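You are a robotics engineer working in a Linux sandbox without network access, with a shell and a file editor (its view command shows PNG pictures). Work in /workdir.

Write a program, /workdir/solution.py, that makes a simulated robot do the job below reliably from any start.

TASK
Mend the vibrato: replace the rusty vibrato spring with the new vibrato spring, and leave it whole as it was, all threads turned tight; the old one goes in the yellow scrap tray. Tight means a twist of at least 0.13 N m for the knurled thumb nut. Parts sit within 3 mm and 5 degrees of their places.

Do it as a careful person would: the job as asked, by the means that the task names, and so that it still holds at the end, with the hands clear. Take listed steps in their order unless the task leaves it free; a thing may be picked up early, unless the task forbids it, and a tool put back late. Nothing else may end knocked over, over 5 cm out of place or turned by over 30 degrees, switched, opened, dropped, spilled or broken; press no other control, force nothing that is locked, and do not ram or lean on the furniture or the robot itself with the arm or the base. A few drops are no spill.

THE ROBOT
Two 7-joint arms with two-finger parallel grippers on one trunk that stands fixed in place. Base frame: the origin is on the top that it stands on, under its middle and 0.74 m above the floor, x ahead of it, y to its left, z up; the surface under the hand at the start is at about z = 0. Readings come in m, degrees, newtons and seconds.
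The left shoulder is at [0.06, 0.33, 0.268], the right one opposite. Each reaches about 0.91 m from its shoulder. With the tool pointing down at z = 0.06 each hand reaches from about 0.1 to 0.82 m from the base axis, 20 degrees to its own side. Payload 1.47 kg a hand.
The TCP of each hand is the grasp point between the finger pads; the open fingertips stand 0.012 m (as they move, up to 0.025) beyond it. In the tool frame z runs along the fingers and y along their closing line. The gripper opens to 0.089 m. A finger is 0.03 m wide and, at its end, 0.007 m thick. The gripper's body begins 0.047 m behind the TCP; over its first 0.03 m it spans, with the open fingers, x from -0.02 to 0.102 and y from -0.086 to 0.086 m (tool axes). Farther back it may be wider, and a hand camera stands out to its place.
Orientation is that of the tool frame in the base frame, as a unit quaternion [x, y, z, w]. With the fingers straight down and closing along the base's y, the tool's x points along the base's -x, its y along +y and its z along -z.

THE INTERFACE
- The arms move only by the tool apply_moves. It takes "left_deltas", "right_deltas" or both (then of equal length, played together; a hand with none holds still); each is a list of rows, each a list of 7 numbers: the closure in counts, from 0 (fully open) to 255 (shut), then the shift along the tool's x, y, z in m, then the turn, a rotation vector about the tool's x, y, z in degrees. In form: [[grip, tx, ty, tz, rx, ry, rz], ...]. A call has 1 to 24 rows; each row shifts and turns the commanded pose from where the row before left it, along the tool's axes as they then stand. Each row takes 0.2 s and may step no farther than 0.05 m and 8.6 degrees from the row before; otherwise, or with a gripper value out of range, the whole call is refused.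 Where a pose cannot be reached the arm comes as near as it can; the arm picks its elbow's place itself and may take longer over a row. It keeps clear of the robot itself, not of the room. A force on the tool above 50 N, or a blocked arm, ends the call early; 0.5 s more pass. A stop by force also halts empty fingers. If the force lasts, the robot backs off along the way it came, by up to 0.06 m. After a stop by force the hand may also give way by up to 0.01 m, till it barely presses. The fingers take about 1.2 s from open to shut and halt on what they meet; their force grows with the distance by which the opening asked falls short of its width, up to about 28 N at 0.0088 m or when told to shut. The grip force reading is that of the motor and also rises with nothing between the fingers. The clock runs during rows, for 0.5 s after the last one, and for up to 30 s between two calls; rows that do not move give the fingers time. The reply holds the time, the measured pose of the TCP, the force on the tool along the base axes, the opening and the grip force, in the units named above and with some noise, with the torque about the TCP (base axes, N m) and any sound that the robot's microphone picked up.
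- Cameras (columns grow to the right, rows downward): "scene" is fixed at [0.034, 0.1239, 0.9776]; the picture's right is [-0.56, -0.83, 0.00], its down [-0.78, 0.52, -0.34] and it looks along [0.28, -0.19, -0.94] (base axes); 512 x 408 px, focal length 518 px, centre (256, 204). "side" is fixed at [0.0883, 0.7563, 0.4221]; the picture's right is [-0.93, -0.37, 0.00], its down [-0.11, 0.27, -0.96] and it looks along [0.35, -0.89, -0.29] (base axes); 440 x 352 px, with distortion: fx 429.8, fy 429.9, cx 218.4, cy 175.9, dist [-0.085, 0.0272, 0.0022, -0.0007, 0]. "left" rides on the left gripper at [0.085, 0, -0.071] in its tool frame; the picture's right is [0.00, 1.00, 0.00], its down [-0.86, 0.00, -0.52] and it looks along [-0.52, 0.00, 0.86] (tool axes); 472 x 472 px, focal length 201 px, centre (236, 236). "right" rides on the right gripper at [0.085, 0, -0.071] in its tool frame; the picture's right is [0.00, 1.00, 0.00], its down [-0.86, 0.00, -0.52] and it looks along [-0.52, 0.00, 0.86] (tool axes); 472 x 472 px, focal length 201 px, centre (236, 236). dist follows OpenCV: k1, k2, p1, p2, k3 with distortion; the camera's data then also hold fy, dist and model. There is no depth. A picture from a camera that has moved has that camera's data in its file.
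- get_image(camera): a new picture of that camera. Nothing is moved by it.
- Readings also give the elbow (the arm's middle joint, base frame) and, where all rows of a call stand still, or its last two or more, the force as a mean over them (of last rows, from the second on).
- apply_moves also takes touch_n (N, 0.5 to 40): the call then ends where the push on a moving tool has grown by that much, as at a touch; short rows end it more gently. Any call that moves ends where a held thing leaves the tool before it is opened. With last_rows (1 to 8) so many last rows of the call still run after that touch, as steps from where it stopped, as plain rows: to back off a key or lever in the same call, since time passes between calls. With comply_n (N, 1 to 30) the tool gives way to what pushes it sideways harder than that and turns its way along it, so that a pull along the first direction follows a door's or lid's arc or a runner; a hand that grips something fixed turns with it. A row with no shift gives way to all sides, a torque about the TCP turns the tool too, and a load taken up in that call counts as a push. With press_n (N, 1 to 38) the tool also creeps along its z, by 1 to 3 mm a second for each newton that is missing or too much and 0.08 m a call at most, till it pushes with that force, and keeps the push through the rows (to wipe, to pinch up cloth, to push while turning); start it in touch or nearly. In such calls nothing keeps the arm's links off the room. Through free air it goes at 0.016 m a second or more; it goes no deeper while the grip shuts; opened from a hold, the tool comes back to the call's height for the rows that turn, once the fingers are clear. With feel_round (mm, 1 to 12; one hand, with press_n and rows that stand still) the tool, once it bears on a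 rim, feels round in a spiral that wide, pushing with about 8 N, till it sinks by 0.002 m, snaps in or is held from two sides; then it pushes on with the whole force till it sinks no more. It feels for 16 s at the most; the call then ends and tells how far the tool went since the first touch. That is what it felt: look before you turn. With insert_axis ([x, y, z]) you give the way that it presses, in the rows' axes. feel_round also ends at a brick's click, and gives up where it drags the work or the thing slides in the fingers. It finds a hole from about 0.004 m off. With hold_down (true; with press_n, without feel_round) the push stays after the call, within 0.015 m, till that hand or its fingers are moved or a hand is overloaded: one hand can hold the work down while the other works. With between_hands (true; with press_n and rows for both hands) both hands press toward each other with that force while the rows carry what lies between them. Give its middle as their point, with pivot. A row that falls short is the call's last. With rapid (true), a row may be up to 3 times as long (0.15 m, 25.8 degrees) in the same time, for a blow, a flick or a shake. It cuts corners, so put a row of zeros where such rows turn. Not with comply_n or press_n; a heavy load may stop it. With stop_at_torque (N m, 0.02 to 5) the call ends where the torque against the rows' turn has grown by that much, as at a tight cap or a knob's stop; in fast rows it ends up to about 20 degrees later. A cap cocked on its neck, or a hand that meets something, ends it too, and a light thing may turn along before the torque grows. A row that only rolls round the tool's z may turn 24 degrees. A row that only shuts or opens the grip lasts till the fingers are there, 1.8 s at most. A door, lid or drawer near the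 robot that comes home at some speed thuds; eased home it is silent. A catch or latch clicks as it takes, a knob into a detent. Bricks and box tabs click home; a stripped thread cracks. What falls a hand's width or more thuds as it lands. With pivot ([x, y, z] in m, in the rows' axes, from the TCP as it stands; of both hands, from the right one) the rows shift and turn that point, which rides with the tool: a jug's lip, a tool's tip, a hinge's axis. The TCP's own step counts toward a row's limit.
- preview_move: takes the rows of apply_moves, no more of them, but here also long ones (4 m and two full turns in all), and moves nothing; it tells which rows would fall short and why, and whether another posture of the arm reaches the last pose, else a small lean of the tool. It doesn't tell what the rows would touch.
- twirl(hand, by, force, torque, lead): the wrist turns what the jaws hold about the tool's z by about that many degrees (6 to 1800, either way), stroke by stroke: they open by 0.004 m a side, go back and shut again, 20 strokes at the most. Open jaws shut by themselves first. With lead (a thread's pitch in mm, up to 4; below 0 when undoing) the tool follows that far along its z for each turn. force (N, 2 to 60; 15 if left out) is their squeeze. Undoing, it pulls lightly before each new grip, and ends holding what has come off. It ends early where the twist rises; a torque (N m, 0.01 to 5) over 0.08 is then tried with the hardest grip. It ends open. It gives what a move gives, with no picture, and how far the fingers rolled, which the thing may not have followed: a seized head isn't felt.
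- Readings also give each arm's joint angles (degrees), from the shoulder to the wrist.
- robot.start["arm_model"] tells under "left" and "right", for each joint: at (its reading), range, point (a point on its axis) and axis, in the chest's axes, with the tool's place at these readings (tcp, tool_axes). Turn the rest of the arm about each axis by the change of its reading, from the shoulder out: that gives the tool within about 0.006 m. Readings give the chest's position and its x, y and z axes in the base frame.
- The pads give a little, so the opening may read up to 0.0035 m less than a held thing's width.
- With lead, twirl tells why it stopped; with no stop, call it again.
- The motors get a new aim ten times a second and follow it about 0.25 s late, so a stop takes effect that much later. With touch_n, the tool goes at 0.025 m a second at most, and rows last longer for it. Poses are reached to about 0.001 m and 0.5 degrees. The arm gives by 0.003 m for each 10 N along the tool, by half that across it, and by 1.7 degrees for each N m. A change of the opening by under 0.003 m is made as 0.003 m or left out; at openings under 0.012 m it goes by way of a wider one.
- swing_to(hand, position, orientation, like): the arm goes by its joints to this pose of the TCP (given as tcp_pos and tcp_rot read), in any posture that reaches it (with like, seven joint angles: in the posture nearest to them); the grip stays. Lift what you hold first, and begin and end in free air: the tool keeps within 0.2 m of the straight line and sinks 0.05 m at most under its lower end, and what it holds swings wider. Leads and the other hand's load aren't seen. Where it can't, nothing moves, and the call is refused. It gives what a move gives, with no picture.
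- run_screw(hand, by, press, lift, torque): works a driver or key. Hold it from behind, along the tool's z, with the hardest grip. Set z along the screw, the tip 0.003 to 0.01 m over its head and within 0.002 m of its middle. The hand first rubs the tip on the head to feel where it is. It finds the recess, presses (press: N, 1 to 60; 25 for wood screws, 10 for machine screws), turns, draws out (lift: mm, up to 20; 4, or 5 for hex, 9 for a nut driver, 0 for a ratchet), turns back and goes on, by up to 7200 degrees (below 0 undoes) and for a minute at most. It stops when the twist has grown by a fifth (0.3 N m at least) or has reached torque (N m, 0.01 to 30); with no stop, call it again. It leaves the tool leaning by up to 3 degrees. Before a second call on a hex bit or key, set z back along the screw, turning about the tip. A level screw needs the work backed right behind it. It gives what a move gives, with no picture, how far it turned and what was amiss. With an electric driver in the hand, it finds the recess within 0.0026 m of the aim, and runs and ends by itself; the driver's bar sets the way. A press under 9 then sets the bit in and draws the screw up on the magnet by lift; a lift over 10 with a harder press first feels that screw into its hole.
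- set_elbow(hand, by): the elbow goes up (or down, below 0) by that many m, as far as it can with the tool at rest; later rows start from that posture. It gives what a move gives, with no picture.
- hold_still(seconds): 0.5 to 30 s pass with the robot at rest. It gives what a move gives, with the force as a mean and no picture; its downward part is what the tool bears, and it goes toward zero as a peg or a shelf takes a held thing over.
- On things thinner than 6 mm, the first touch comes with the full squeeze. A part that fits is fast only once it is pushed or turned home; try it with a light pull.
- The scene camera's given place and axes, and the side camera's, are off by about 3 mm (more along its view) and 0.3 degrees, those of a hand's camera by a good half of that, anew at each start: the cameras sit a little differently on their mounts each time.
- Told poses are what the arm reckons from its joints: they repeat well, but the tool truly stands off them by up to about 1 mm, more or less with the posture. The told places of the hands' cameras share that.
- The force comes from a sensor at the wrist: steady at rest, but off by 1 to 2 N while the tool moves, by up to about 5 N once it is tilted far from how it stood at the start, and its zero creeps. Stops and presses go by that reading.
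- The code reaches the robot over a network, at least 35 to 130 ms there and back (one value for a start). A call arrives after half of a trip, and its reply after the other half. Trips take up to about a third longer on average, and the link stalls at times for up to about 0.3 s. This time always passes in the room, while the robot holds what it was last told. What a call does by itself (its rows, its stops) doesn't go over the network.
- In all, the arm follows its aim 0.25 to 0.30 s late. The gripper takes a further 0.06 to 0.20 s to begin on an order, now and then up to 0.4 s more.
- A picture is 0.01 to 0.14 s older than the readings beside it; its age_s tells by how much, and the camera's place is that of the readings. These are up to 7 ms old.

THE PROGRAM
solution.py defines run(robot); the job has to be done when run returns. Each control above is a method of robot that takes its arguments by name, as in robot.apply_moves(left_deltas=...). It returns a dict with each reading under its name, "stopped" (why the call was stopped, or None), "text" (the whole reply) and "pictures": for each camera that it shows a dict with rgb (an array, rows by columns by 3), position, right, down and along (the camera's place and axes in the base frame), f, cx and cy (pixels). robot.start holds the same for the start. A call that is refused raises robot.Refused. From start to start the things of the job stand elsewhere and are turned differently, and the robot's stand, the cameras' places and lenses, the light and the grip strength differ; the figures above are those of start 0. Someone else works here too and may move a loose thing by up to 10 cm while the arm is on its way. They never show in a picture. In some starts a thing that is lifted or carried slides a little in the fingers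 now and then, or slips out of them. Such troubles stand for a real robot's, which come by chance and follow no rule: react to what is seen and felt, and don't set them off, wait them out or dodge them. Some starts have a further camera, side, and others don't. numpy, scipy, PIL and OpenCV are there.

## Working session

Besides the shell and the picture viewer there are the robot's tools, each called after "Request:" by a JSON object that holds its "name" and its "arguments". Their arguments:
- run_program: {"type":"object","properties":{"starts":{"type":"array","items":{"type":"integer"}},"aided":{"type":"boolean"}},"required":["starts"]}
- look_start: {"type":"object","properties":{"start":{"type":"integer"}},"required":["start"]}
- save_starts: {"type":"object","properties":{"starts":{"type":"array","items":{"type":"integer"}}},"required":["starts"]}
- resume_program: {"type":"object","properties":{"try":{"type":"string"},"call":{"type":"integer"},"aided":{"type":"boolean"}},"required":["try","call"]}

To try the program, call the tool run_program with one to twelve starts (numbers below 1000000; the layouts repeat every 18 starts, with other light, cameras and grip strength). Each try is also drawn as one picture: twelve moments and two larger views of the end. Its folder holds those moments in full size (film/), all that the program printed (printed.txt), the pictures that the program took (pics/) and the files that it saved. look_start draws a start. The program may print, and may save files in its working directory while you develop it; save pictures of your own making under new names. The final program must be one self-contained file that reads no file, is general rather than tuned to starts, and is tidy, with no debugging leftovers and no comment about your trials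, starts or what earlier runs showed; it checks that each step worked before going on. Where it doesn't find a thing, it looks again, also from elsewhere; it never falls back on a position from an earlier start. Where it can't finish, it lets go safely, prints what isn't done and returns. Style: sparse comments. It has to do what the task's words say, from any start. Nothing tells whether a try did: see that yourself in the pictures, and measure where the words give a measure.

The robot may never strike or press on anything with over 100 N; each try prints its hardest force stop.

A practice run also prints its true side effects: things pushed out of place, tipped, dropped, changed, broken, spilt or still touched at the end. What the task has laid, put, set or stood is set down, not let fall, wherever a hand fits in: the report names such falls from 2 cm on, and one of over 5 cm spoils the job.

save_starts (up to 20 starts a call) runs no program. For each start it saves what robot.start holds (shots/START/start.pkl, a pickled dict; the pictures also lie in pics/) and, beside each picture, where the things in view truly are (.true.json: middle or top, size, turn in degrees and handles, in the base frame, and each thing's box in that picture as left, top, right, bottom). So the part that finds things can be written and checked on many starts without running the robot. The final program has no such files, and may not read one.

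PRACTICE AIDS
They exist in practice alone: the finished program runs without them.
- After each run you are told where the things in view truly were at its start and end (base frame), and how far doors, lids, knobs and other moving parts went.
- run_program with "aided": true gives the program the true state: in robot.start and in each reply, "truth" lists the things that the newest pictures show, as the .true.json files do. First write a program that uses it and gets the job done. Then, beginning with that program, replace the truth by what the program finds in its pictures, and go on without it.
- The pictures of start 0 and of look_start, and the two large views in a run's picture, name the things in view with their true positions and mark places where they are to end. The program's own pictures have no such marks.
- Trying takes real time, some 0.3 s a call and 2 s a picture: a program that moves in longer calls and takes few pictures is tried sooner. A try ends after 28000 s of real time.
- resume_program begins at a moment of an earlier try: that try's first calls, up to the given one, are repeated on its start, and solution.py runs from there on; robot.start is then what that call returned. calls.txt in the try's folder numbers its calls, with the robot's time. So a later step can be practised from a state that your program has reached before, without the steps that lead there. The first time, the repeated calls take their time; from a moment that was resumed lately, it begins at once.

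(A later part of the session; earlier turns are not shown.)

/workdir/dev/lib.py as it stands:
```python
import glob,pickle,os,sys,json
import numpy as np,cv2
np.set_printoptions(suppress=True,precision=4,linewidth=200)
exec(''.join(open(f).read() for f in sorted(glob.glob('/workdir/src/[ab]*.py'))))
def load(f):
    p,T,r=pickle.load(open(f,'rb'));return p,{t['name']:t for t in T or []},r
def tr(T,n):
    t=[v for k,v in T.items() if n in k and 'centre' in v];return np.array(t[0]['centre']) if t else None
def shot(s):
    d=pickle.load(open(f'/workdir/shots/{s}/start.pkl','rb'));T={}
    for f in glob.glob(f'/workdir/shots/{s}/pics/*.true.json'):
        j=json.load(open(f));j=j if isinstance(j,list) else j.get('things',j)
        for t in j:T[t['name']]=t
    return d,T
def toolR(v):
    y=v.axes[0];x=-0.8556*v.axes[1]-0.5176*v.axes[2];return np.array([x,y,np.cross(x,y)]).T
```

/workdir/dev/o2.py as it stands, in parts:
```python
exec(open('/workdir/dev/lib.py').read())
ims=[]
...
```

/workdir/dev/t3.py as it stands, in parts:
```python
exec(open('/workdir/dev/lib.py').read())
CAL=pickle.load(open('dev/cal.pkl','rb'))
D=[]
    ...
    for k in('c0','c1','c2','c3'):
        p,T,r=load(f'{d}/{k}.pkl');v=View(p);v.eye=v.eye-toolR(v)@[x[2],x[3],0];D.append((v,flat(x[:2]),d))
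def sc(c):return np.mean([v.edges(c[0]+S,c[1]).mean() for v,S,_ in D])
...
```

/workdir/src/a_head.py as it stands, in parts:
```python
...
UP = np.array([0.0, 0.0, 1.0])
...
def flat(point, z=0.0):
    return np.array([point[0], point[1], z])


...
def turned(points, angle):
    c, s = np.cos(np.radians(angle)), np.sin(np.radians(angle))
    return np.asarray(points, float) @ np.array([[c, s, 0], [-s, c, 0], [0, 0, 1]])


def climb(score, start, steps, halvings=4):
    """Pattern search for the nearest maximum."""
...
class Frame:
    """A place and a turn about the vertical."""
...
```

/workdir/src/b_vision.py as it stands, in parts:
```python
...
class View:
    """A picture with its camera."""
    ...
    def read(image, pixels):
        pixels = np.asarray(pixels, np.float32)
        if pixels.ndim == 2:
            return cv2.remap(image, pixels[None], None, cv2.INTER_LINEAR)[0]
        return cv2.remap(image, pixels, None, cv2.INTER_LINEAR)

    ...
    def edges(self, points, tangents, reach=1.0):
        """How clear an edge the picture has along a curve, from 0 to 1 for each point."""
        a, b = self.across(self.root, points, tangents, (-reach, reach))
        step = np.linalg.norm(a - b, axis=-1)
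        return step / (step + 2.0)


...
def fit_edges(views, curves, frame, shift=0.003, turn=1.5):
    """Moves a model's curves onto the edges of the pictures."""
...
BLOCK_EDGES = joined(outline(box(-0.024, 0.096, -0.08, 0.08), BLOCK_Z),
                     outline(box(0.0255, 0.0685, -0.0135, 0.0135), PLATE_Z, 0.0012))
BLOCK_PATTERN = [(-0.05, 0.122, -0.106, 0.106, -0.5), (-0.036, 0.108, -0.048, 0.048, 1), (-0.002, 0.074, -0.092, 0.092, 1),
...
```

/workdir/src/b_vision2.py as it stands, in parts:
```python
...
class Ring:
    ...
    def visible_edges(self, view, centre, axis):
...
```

```bash
cd /workdir; cut -c1-900 runs/011_start4/log.txt | head -50; python - <<'E'
import pickle,glob,collections
C=collections.Counter()
for k in ('right_-90','right_-180','left_90'):
    print(k,'y=0.3,0.2,0.1,0.0,-0.08,-0.14,-0.2,-0.26')
    for f in sorted(glob.glob(f'/workdir/runs/011_start4/prev_{k}_*.pkl'))[::-1]:
        o=pickle.load(open(f,'rb'));print(f[-8:-4],[ 'ok' if 'short' not in t else 'X' for t in o])
        for t in o:C[t]+=1
for t,n in C.most_common(7):print(n,t)
E
```

```text
r 2.7 swing | p [ 0.2998 -0.4497  0.2799] F [-0.3, -0.1, 0.0] op 0.0889 0.0 J [7, -47, -24, 143, -18, 82, -36]  
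l 5.7 swing | p [0.2999 0.4496 0.28  ] F [0.3, -0.5, -0.2] op 0.0889 0.1 J [7, -47, -24, 143, -18, 82, -36]  
{'stopped': None, 'text': 'every row is in reach', 'every row is in reach': '', 'truth': [{'name': 'new vibrato spring', 'centre': [0.086, -0.164, 0.013], 'size': [0.022, 0.022, 0.025], 'yaw': -6.0, 'tilt': 0, 'foot_top_z': [0.0, 0.025]}, {'name': 'vibrato arm', 'centre': [0.182, 0.073, 0.066], 'size': [0.184, 0.022, 0.01], 'yaw': -90.0, 'tilt': 0, 'foot_top_z': [0.061, 0.071]}, {'name': 'fibre washer', 'centre': [0.182, 0.03, 0.072], 'size': [0.027, 0.026, 0.003], 'yaw': -90.0, 'tilt': 0, 'foot_top_z': [0.071, 0.074]}, {'name': 'knurled thumb nut', 'centre': [0.182, 0.03, 0.079], 'size': [0.022, 0.021, 0.011], 'yaw': -90.0, 'tilt': 0, 'foot_top_z': [0.074, 0.085]}, {'name': 'rusty vibrato spring', 'centre': [0.182, 0.03, 0.048], 'size': [0.022, 0.022, 0.025], 'yaw': -90.0, 'tilt': 0, 'foot_top_z': [0.036, 0.061]}, {'name': 'scrap tray', 'top': [0.203, -0.205, 0.016], 'size': [0.079, 0.0
{'stopped': None, 'text': "left hand would fall short: row 1, 2 (row 1: the arm would meet the robot's body; short by 0.068 m and 14.0 degrees; no clear posture reaches the last pose from here; it does with the tool turned by [0.0, 15.0, 0.0] degrees about the base axes)", 'left hand would fall short': "row 1, 2 (row 1: the arm would meet the robot's body; short by 0.068 m and 14.0 degrees; no clear posture reaches the last pose from here; it does with the tool turned by [0.0, 15.0, 0.0] degrees about the base axes)", 'truth': [{'name': 'new vibrato spring', 'centre': [0.086, -0.164, 0.013], 'size': [0.022, 0.022, 0.025], 'yaw': -6.0, 'tilt': 0, 'foot_top_z': [0.0, 0.025]}, {'name': 'vibrato arm', 'centre': [0.182, 0.073, 0.066], 'size': [0.184, 0.022, 0.01], 'yaw': -90.0, 'tilt':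 0, 'foot_top_z': [0.061, 0.071]}, {'name': 'fibre washer', 'centre': [0.182, 0.03, 0.072], 'size': [0.027, 0
{'stopped': None, 'text': "left hand would fall short: row 1, 2 (row 1: the arm would meet the robot's body; short by 0.035 m and 4.0 degrees; no clear posture reaches the last pose from here)", 'left hand would fall short': "row 1, 2 (row 1: the arm would meet the robot's body; short by 0.035 m and 4.0 degrees; no clear posture reaches the last pose from here)", 'truth': [{'name': 'new vibrato spring', 'centre': [0.086, -0.164, 0.013], 'size': [0.022, 0.022, 0.025], 'yaw': -6.0, 'tilt': 0, 'foot_top_z': [0.0, 0.025]}, {'name': 'vibrato arm', 'centre': [0.182, 0.073, 0.066], 'size': [0.184, 0.022, 0.01], 'yaw': -90.0, 'tilt': 0, 'foot_top_z': [0.061, 0.071]}, {'name': 'fibre washer', 'centre': [0.182, 0.03, 0.072], 'size': [0.027, 0.026, 0.003], 'yaw': -90.0, 'tilt': 0, 'foot_top_z': [0.071, 0.074]}, {'name': 'knurled thumb nut', 'centre': [0.182, 0.03, 0.079], 'size': [0.022, 0.021, 0.0
right -90
right -180
left 90
l 17.5 go [0.28 0.12 0.16] | p [0.2808 0.1196 0.1602] F [-0.1, -0.2, 0.1] op 0.0889 0.0 J [44, -27, 0, 155, 0, 53, -45]  
l 23.9 go [0.28 0.12 0.16] | p [0.2809 0.1201 0.1603] F [0.1, -0.2, 0.0] op 0.0889 0.0 J [4, -35, 38, 154, 25, 57, 142]  
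l 25.5 go [0.28 0.12 0.16] | p [0.2809 0.1206 0.1608] F [0.2, 0.0, -0.3] op 0.0889 0.0 J [-5, -40, 46, 153, 32, 61, 171]  
l 32.7 go [0.28 0.12 0.16] | p [0.2806 0.12   0.1604] F [0.0, -0.1, -0.2] op 0.0889 0.2 J [42, -28, 1, 155, 0, 53, -47]  
l 33.5 elbow | p [0.2805 0.1199 0.1604] F [0.0, 0.0, -0.1] op 0.0889 0.1 J [42, -28, 1, 155, 0, 53, -47]  ['left hand out of reach, approached as far as the arm can: row 1']
time_s: 33.5
left_tcp_pos: [0.2805, 0.1199, 0.1604]
left_tcp_rot: [-0.707, 0.708, 0.0, 0.0]
left_contact_force: [0.0, 0.0, -0.1]
left_ft_torque: [0.01, 0.01, 0.01]
left_opening: 0.0889
left_finger_force: 0.1
left_joint angles: [42.0, -28.1, 1.6, 155.1, 0.9, 53.0, -47.3]
left_elbow: [-0.0087, 0.3898, 0.5509]
left hand out of reach, approached as far as the arm can: row 1
right_tcp_pos: [0.2997, -0.4497, 0.2798]
right_tcp_rot: [0.966, 0.259, -0.001, 0.001]
right_contact_force: [0.2, -0.1, 0.3]
right_ft_torque: [0.02, 0.03, 0.0]
right_opening: 0.0889
right_finger_force: 0.0
right_joint angles: [7.9, -47.8, -24.5, 143.3, -18.2, 82.1, -36.5]
right_elbow: [-0.1201, -0.377, 0.5]
chest position: [-0.0001, -0.0001, 0.268]
chest axes: [[1.0, 0.0, 0.0], [0.0, 1.0, 0.0], [0.0, 0.0, 1.0]]
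l 34.4 go [0.28 0.12 0.15] | p [0.2803 0.1208 0.1501] F [0.0, -0.4, 0.2] op 0.0889 0.1 J [41, -27, 1, 156, 0, 51, -47]  
l 35.8 elbow | p [0.2806 0.1205 0.1504] F [0.2, -0.3, -0.1] op 0.0889 0.1 J [0, -36, 42, 154, 28, 56, -69]  
l 36.6 go [0.28 0.12 0.16] | p [0.28   0.1199 0.1605] F [0.3, -0.1, -0.2] op 0.0889 0.0 J [0, -37, 41, 153, 27, 58, -69]  
l 37.8 go [0.3  0.2  0.16] | p [0.3005 0.2006 0.1591] F [0.0, -0.2, -0.1] op 0.0889 0.1 J [-3, -41, 31, 159, 23, 59, -81]  
right_-90 y=0.3,0.2,0.1,0.0,-0.08,-0.14,-0.2,-0.26
0.36 ['ok', 'ok', 'ok', 'ok', 'ok', 'ok', 'ok', 'ok']
0.28 ['ok', 'ok', 'ok', 'ok', 'ok', 'ok', 'ok', 'ok']
0.22 ['ok', 'ok', 'ok', 'ok', 'ok', 'ok', 'ok', 'ok']
0.18 ['X', 'ok', 'ok', 'ok', 'ok', 'ok', 'ok', 'X']
0.14 ['X', 'ok', 'ok', 'ok', 'ok', 'ok', 'X', 'X']
0.10 ['X', 'X', 'ok', 'X', 'ok', 'ok', 'X', 'X']
0.06 ['X', 'X', 'ok', 'X', 'ok', 'ok', 'X', 'X']
right_-180 y=0.3,0.2,0.1,0.0,-0.08,-0.14,-0.2,-0.26
0.36 ['ok', 'ok', 'ok', 'ok', 'ok', 'ok', 'ok', 'ok']
0.28 ['ok', 'ok', 'ok', 'ok', 'ok', 'ok', 'ok', 'ok']
0.22 ['ok', 'ok', 'ok', 'ok', 'ok', 'ok', 'ok', 'ok']
0.18 ['X', 'ok', 'ok', 'ok', 'ok', 'ok', 'ok', 'X']
0.14 ['X', 'X', 'ok', 'ok', 'ok', 'ok', 'X', 'X']
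0.10 ['X', 'X', 'ok', 'ok', 'ok', 'ok', 'X', 'X']
0.06 ['X', 'X', 'ok', 'X', 'X', 'ok', 'X', 'X']
left_90 y=0.3,0.2,0.1,0.0,-0.08,-0.14,-0.2,-0.26
0.36 ['ok', 'ok', 'ok', 'ok', 'ok', 'ok', 'ok', 'ok']
0.28 ['ok', 'ok', 'ok', 'ok', 'ok', 'ok', 'ok', 'ok']
0.22 ['X', 'ok', 'ok', 'ok', 'ok', 'ok', 'ok', 'ok']
0.18 ['X', 'ok', 'ok', 'ok', 'ok', 'ok', 'ok', 'ok']
0.14 ['X', 'X', 'ok', 'ok', 'ok', 'ok', 'ok', 'X']
0.10 ['X', 'X', 'ok', 'X', 'ok', 'ok', 'X', 'X']
0.06 ['X', 'X', 'ok', 'X', 'ok', 'X', 'X', 'X']
121 every row is in reach
2 right hand would fall short: row 3 (row 3: joint 2, 4 at its end (1 is at the shoulder); short by 0.071 m and 0.0 degrees; another posture of the arm reaches the last pose)
2 right hand would fall short: row 3 (row 3: joint 2, 4 at its end (1 is at the shoulder); short by 0.051 m and 0.0 degrees; another posture of the arm reaches the last pose)
2 right hand would fall short: row 2, 3 (row 2: the arm would meet the robot's body; short by 0.013 m and 0.0 degrees; no clear posture reaches the last pose from here)
1 right hand would fall short: row 2, 3 (row 2: the arm would meet the other arm; short by 0.029 m and 0.0 degrees; no clear posture reaches the last pose from here)
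1 right hand would fall short: row 2, 3 (row 2: the arm would meet the other arm; short by 0.059 m and 0.0 degrees; no clear posture reaches the last pose from here)
1 right hand would fall short: row 2, 3 (row 2: the arm would meet the other arm; short by 0.104 m and 0.0 degrees; no clear posture reaches the last pose from here)
```

```bash
cd /workdir; sed -i 's/^BOARD_Z, BLOCK_Z, PLATE_Z, HUB_Z, STUD_Z = .*/BOARD_Z, BLOCK_Z, PLATE_Z, HUB_Z, STUD_Z = 0.012, 0.029, 0.034, 0.071, 0.084/' src/a_head.py; sed -i 's/box(0.0255, 0.0685, -0.0135, 0.0135)/box(0.0265, 0.07, -0.0118, 0.0158)/' src/b_vision.py; cat > dev/t4.py <<'E'
exec(open('/workdir/dev/lib.py').read())
CAL=pickle.load(open('dev/cal.pkl','rb'))
for d,x in CAL.items():
    o=[];V=[]
    for k in('c0','c1','c2','c3','mid'):
        p,T,r=load(f'{d}/{k}.pkl');v=View(p);v.eye=v.eye-toolR(v)@[x[2],x[3],0];S=flat(x[:2]);V.append(v)
        f,q=fit_edges([v],BLOCK_EDGES,Frame(S+[0.003,-0.002,0],1.0));o.append('%5.1f %5.1f %5.2f %.2f'%(*((f.origin-S)[:2]*1e3),f.angle,q))
    print(d[9:].ljust(8),' | '.join(o))
    V=V[:4];eyes=[v.eye.copy() for v in V];Rs=[toolR(v) for v in V]
    def sc(q):
        s=0
        for v,e,R in zip(V,eyes,Rs):
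            v.eye=e+R@q[3:];s+=v.edges(flat(q)+turned(BLOCK_EDGES[0],q[2]),turned(BLOCK_EDGES[1],q[2])).mean()+v.edges(*NUT.visible_edges(v,flat(S,0.0795),UP)).mean()
        return s
    q,_=climb(lambda q:sc(np.r_[q[:3],q[3:]+[-0.85*q[5],0,0]]),[*S[:2],0,0,0,0],[.0005,.0005,.3,.0005,.0005,.001],4);q[3]-=0.85*q[5];sc(q);o=[]
    for v in V:
        f,qq=fit_edges([v],BLOCK_EDGES,Frame(S+[0.003,-0.002,0],1.0));o.append('%5.1f %5.1f %5.2f %.2f'%(*((f.origin-S)[:2]*1e3),f.angle,qq))
    print('   3D   ',' | '.join(o),q[3:]*1e3)
E
python dev/t4.py
```

```text
start1    -0.1  -0.2  0.09 0.45 |   0.4  -0.6  0.09 0.57 |   0.8  -0.1  0.00 0.60 |   0.0   0.6  0.09 0.55 |  -1.1   0.2  0.06 0.58
   3D      0.3  -0.1  0.00 0.46 |  -0.3  -0.1  0.12 0.58 |  -0.1  -0.2  0.16 0.60 |  -0.3  -0.1  0.16 0.57 [-0.85  0.    1.  ]
start10   -0.7   0.3 -0.12 0.42 |   0.0  -0.5  0.09 0.55 |   0.6  -0.1  0.03 0.57 |   0.1   0.6 -0.06 0.54 |  -0.6   0.1  0.00 0.57
   3D     -0.3   0.1  0.00 0.43 |  -0.3   0.0  0.06 0.55 |  -0.1   0.1  0.00 0.57 |  -0.1   0.0 -0.06 0.55 [-0.6813 -0.0625  0.875 ]
start13   -0.8  -0.3  0.03 0.44 |   0.6  -1.4  0.06 0.54 |   2.1   0.3 -0.09 0.56 |   0.5   1.4  0.00 0.53 |  -0.6  -0.1 -0.06 0.59
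   3D      0.2  -0.1 -0.19 0.47 |  -0.4   0.0  0.00 0.60 |  -0.1   0.2  0.00 0.61 |  -0.2  -0.2 -0.09 0.59 [-2.125  0.     2.5  ]
start14    0.2  -0.3 -0.06 0.45 |  -0.4   0.5  0.00 0.59 |  -0.7  -0.1  0.00 0.58 |  -0.4  -0.4  0.06 0.54 |   0.1   0.1  0.09 0.57
   3D      0.0  -0.3 -0.16 0.45 |  -0.2   0.1  0.00 0.58 |   0.0   0.3 -0.25 0.59 |  -0.5   0.1  0.06 0.55 [ 0.575  -0.0625 -0.75  ]
start15   -1.0   0.1 -0.25 0.39 |  -0.1  -0.6 -0.19 0.51 |   0.7   0.0 -0.19 0.52 |   0.2   0.4 -0.19 0.51 |  -0.3   0.3 -0.19 0.51
   3D     -0.5  -0.1 -0.34 0.39 |  -0.2  -0.1 -0.25 0.51 |  -0.1   0.0 -0.16 0.53 |   0.0  -0.3 -0.16 0.51 [-0.8062 -0.0625  0.875 ]
start16    0.2   0.4  0.03 0.43 |  -0.6   0.1  0.12 0.58 |  -0.4  -0.1  0.03 0.59 |  -0.2  -0.3  0.06 0.59 |   0.7  -0.6  0.28 0.58
   3D      0.2   0.4  0.12 0.43 |  -0.5  -0.1  0.06 0.58 |  -0.1  -0.1  0.09 0.60 |  -0.1   0.0  0.09 0.59 [ 0.3  0.  -0.5]
start17   -0.7  -0.2 -0.03 0.44 |  -0.1  -0.1 -0.03 0.57 |   0.3   0.3  0.09 0.60 |  -0.3   0.1  0.16 0.59 |  -0.1  -0.1  0.03 0.57
   3D     -0.5   0.0 -0.25 0.44 |  -0.1   0.3 -0.03 0.58 |  -0.1   0.1  0.22 0.59 |  -0.4  -0.1  0.09 0.59 [-0.425  0.     0.5  ]
start2    -0.4   0.4  0.03 0.44 |   0.1  -0.4 -0.03 0.58 |   0.6  -0.1  0.03 0.58 |  -0.1   0.8 -0.03 0.56 |  -0.2   0.1  0.03 0.58
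   3D      0.0   0.3  0.06 0.45 |  -0.1   0.1  0.12 0.59 |  -0.1  -0.3  0.12 0.59 |  -0.4   0.3 -0.06 0.57 [-0.7875  0.      1.    ]
start3     1.0  -0.9  0.81 0.45 |  -0.6   0.4  0.59 0.54 |  -1.5  -0.1  0.06 0.51 |  -0.5  -1.5  0.25 0.50 |   0.8  -0.4  0.16 0.56
   3D     -0.1   0.1  0.12 0.46 |  -0.3  -0.2  0.25 0.60 |  -0.1  -0.1  0.38 0.61 |  -0.4   0.0  0.38 0.57 [ 2.1688  0.     -2.625 ]
start4     0.5  -0.1  0.06 0.42 |  -0.4   1.0 -0.03 0.51 |  -1.3  -0.1  0.00 0.52 |  -0.3   0.0 -0.34 0.49 |   0.3  -0.1  0.12 0.52
   3D     -0.2   0.1  0.00 0.43 |  -0.4  -0.3  0.00 0.54 |   0.1  -0.1  0.06 0.55 |  -0.2  -0.1 -0.22 0.53 [ 1.3625  0.     -1.75  ]
start5    -0.2  -0.3 -0.06 0.41 |  -0.6   0.6 -0.12 0.51 |  -0.7   0.1 -0.25 0.51 |  -0.4  -0.6 -0.06 0.49 |   0.2   0.3 -0.12 0.51
   3D     -0.5  -0.3 -0.06 0.41 |  -0.4   0.0 -0.12 0.52 |   0.1   0.1 -0.31 0.53 |  -0.1  -0.1  0.00 0.49 [ 0.725  0.    -1.   ]
start8    -0.7  -0.3  0.31 0.43 |   0.7  -0.8  0.38 0.54 |   1.2   0.1  0.19 0.56 |  -0.1   0.9  0.16 0.54 |  -1.8   0.1  0.22 0.56
   3D     -0.2  -0.4  0.34 0.44 |   0.1   0.0  0.25 0.57 |  -0.1  -0.3  0.34 0.57 |  -0.6   0.0  0.31 0.55 [-1.2125  0.0625  1.5   ]
```

```bash
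cd /workdir; grep -n -E "reach|short|meet" runs/010_start4/log.txt | cut -c1-330 | head -12; echo; sed -n '28,40p' runs/010_start4/log.txt | cut -c1-200; grep -B3 -A8 "s_see" runs/010_start4/log.txt | cut -c1-250; grep -h -E "left the tool" runs/010_start1/log.txt | cut -c1-500
```

```text
34:l 203.3 go [0.172 0.21  0.052] | p [0.1738 0.2082 0.0531] F [-0.2, -0.8, -0.1] op 0.0257 24.6 J [92, -115, -84, 181, -83, 115, 4]  ['left hand out of reach, approached as far as the arm can: row 1 (row 1: joint 2, 4 at its end (1 is at the shoulder); short by 0.004 m and 1.0 degrees)']
36:l 205.1 go [0.172 0.21  0.052] | p [0.1739 0.2082 0.0531] F [-0.1, -0.9, 0.0] op 0.0257 24.0 J [92, -115, -84, 181, -83, 115, 4]  ['left hand out of reach, approached as far as the arm can: row 1 (row 1: joint 2, 4 at its end (1 is at the shoulder); short by 0.003 m and 0.0 degrees)']
37:l 206.8 go [0.172 0.21  0.039] | p [0.1741 0.2086 0.0506] F [-0.3, -0.4, -0.1] op 0.0257 24.4 J [92, -115, -85, 181, -84, 115, 3]  ['left hand out of reach, approached as far as the arm can: row 5 (row 5: joint 2, 4 at its end (1 is at the shoulder); short by 0.004 m and 0.0 degrees)']
83:r 253.6 go [ 0.086 -0.164  0.036] | p [ 0.0857 -0.1627  0.0493] F [0.6, -0.4, 0.5] op 0.0339 0.1 J [126, -115, -86, 181, -86, 115, 38]  ['right hand out of reach, approached as far as the arm can: row 1 (row 1: joint 2, 4 at its end (1 is at the shoulder); short by 0.013 m and 0.0 degrees)']
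85:r 255.4 go [ 0.086 -0.164  0.036] | p [ 0.0869 -0.1615  0.0412] F [0.2, -0.5, 0.3] op 0.0339 0.0 J [126, -115, -90, 180, -89, 115, 37]  ['right hand out of reach, approached as far as the arm can: row 1 (row 1: joint 2, 4 at its end (1 is at the shoulder); short by 0.006 m and 1.0 degrees)']
138:l 310.2 go [0.172 0.211 0.042] | p [0.1728 0.2113 0.0619] F [0.0, -0.8, 0.0] op 0.0374 0.1 J [93, -115, -80, 181, -79, 115, 5]  ['left hand out of reach, approached as far as the arm can: row 1 (row 1: joint 2, 4 at its end (1 is at the shoulder); short by 0.02 m and 0.0 degrees)']
139:l 310.9 go [0.172 0.211 0.042] | p [0.1738 0.2101 0.0565] F [0.0, -0.4, 0.2] op 0.0374 0.0 J [92, -115, -83, 181, -82, 115, 4]  ['left hand out of reach, approached as far as the arm can: row 1 (row 1: joint 2, 4 at its end (1 is at the shoulder); short by 0.007 m and 0.0 degrees)']
140:l 311.7 go [0.172 0.211 0.042] | p [0.1735 0.2101 0.0556] F [0.1, -0.5, 0.0] op 0.0374 0.2 J [92, -115, -83, 181, -82, 115, 4]  ['left hand out of reach, approached as far as the arm can: row 1 (row 1: joint 2, 4 at its end (1 is at the shoulder); short by 0.009 m and 0.0 degrees)']
141:l 312.5 go [0.172 0.211 0.042] | p [0.1733 0.2102 0.0543] F [0.3, -0.7, 0.0] op 0.0374 0.0 J [91, -115, -84, 181, -83, 115, 4]  ['left hand out of reach, approached as far as the arm can: row 1 (row 1: joint 2, 4 at its end (1 is at the shoulder); short by 0.008 m and 0.0 degrees)']

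l 198.8 go [0.1819 0.0299 0.12  ] | p [0.1819 0.0301 0.1197] F [0.0, -0.7, -0.2] op 0.0257 23.9 J [83, -19, -16, 154, -7, 44, -15]  
  TRUTH w_up fibre washer [0.182, 0.03, 0.099] -90.0 0 in tool [ 0.2 -0.1 20.7]
l 200.5 go [0.172 0.21  0.12 ] | p [0.1723 0.21   0.1199] F [0.1, -0.9, -0.2] op 0.0257 23.8 J [62, -73, -20, 180, -21, 72, -26]  
l 201.5 go [0.1721 0.21   0.07  ] | p [0.1721 0.2095 0.0704] F [-0.1, -1.1, 0.1] op 0.0257 24.0 J [92, -103, -71, 181, -71, 103, 3]  
  TRUTH w_low fibre washer [0.172, 0.21, 0.05] -90.0 0 in tool [-0.5  0.2 20.4]
l 202.5 go [0.172 0.21  0.052] | p [0.1739 0.2081 0.0532] F [-0.5, -0.8, -0.1] op 0.0257 24.3 J [93, -115, -84, 181, -83, 115, 4]  
l 203.3 go [0.172 0.21  0.052] | p [0.1738 0.2082 0.0531] F [-0.2, -0.8, -0.1] op 0.0257 24.6 J [92, -115, -84, 181, -83, 115, 4]  ['left hand out of reach, approached as far as the arm can: row 1 (ro
l 204.2 go [0.172 0.21  0.052] | p [0.1739 0.2082 0.0531] F [-0.2, -0.9, -0.3] op 0.0257 23.3 J [92, -115, -84, 181, -83, 115, 4]  
l 205.1 go [0.172 0.21  0.052] | p [0.1739 0.2082 0.0531] F [-0.1, -0.9, 0.0] op 0.0257 24.0 J [92, -115, -84, 181, -83, 115, 4]  ['left hand out of reach, approached as far as the arm can: row 1 (row
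l 206.8 go [0.172 0.21  0.039] | p [0.1741 0.2086 0.0506] F [-0.3, -0.4, -0.1] op 0.0257 24.4 J [92, -115, -85, 181, -84, 115, 3]  ['left hand out of reach, approached as far as the arm can: row 5 (ro
l 207.8 grip 0.038 | p [0.1743 0.2087 0.0506] F [-0.1, -0.5, 0.3] op 0.0378 0.1 J [92, -115, -85, 181, -84, 115, 4]  
l 208.6 go [0.1726 0.2096 0.065 ] | p [0.1738 0.208  0.0724] F [0.0, -0.8, -0.5] op 0.0378 0.1 J [98, -114, -75, 179, -75, 115, 7]  
  TRUTH w_park fibre washer [0.173, 0.211, 0.022] -92.0 0 in tool [-2.7  0.4 50.4]
r 251.5 go [ 0.086 -0.164  0.15 ] | p [ 0.0856 -0.1646  0.1495] F [0.1, -0.2, 0.1] op 0.0339 0.0 J [108, -76, -27, 174, -27, 81, 16]  
  TRUTH s_far new vibrato spring [0.086, -0.164, 0.013] -6.0 0 in tool [  1.6   0.2 136.5]
r 252.7 go [ 0.086 -0.164  0.073] | p [ 0.0851 -0.164   0.0729] F [0.2, -0.3, 0.2] op 0.0339 0.2 J [122, -90, -65, 180, -65, 90, 33]  
  TRUTH s_see new vibrato spring [0.086, -0.164, 0.013] -6.0 0 in tool [ 0.3  1.4 59.9]
r 253.6 go [ 0.086 -0.164  0.036] | p [ 0.0857 -0.1627  0.0493] F [0.6, -0.4, 0.5] op 0.0339 0.1 J [126, -115, -86, 181, -86, 115, 38]  ['right hand out of reach, approached as far as the arm can: row 1 (row 1: joint 2, 4 at its end (1 is at the shou
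r 254.6 go [ 0.086 -0.164  0.036] | p [ 0.0868 -0.1614  0.0413] F [0.3, -0.6, 0.2] op 0.0339 0.1 J [126, -115, -90, 180, -89, 115, 37]  
r 255.4 go [ 0.086 -0.164  0.036] | p [ 0.0869 -0.1615  0.0412] F [0.2, -0.5, 0.3] op 0.0339 0.0 J [126, -115, -90, 180, -89, 115, 37]  ['right hand out of reach, approached as far as the arm can: row 1 (row 1: joint 2, 4 at its end (1 is at the shou
r 256.3 go [ 0.086 -0.164  0.036] | p [ 0.0864 -0.1613  0.0386] F [0.5, -0.2, 0.4] op 0.0339 0.0 J [125, -111, -90, 181, -89, 111, 37]  
r 257.9 grip 0 | p [ 0.0864 -0.1614  0.0386] F [0.3, -0.3, 0.8] op 0.0215 27.8 J [125, -111, -90, 181, -89, 111, 36]  
  TRUTH s_grip new vibrato spring [0.087, -0.164, 0.013] -7.0 0 in tool [-2.3  0.7 25.6]
r 259.1 go [ 0.0861 -0.1632  0.13  ] | p [ 0.0859 -0.1625  0.1309] F [0.4, -0.1, -0.2] op 0.0215 27.6 J [137, -100, -52, 173, -53, 104, 42]  
  TRUTH s_up new vibrato spring [0.086, -0.165, 0.105] -7.0 0 in tool [-2.4  0.1 25.9]
l 193.4 go [0.277 0.22  0.12 ] | p [0.2767 0.2166 0.1198] F [0.2, -0.4, -0.4] op 0.0 21.0 J [31, -38, -4, 169, -3, 49, -55] stopped in row 4 (left hand): the held thing left the tool; the commanded pose is now the  ['heard: thud']
```

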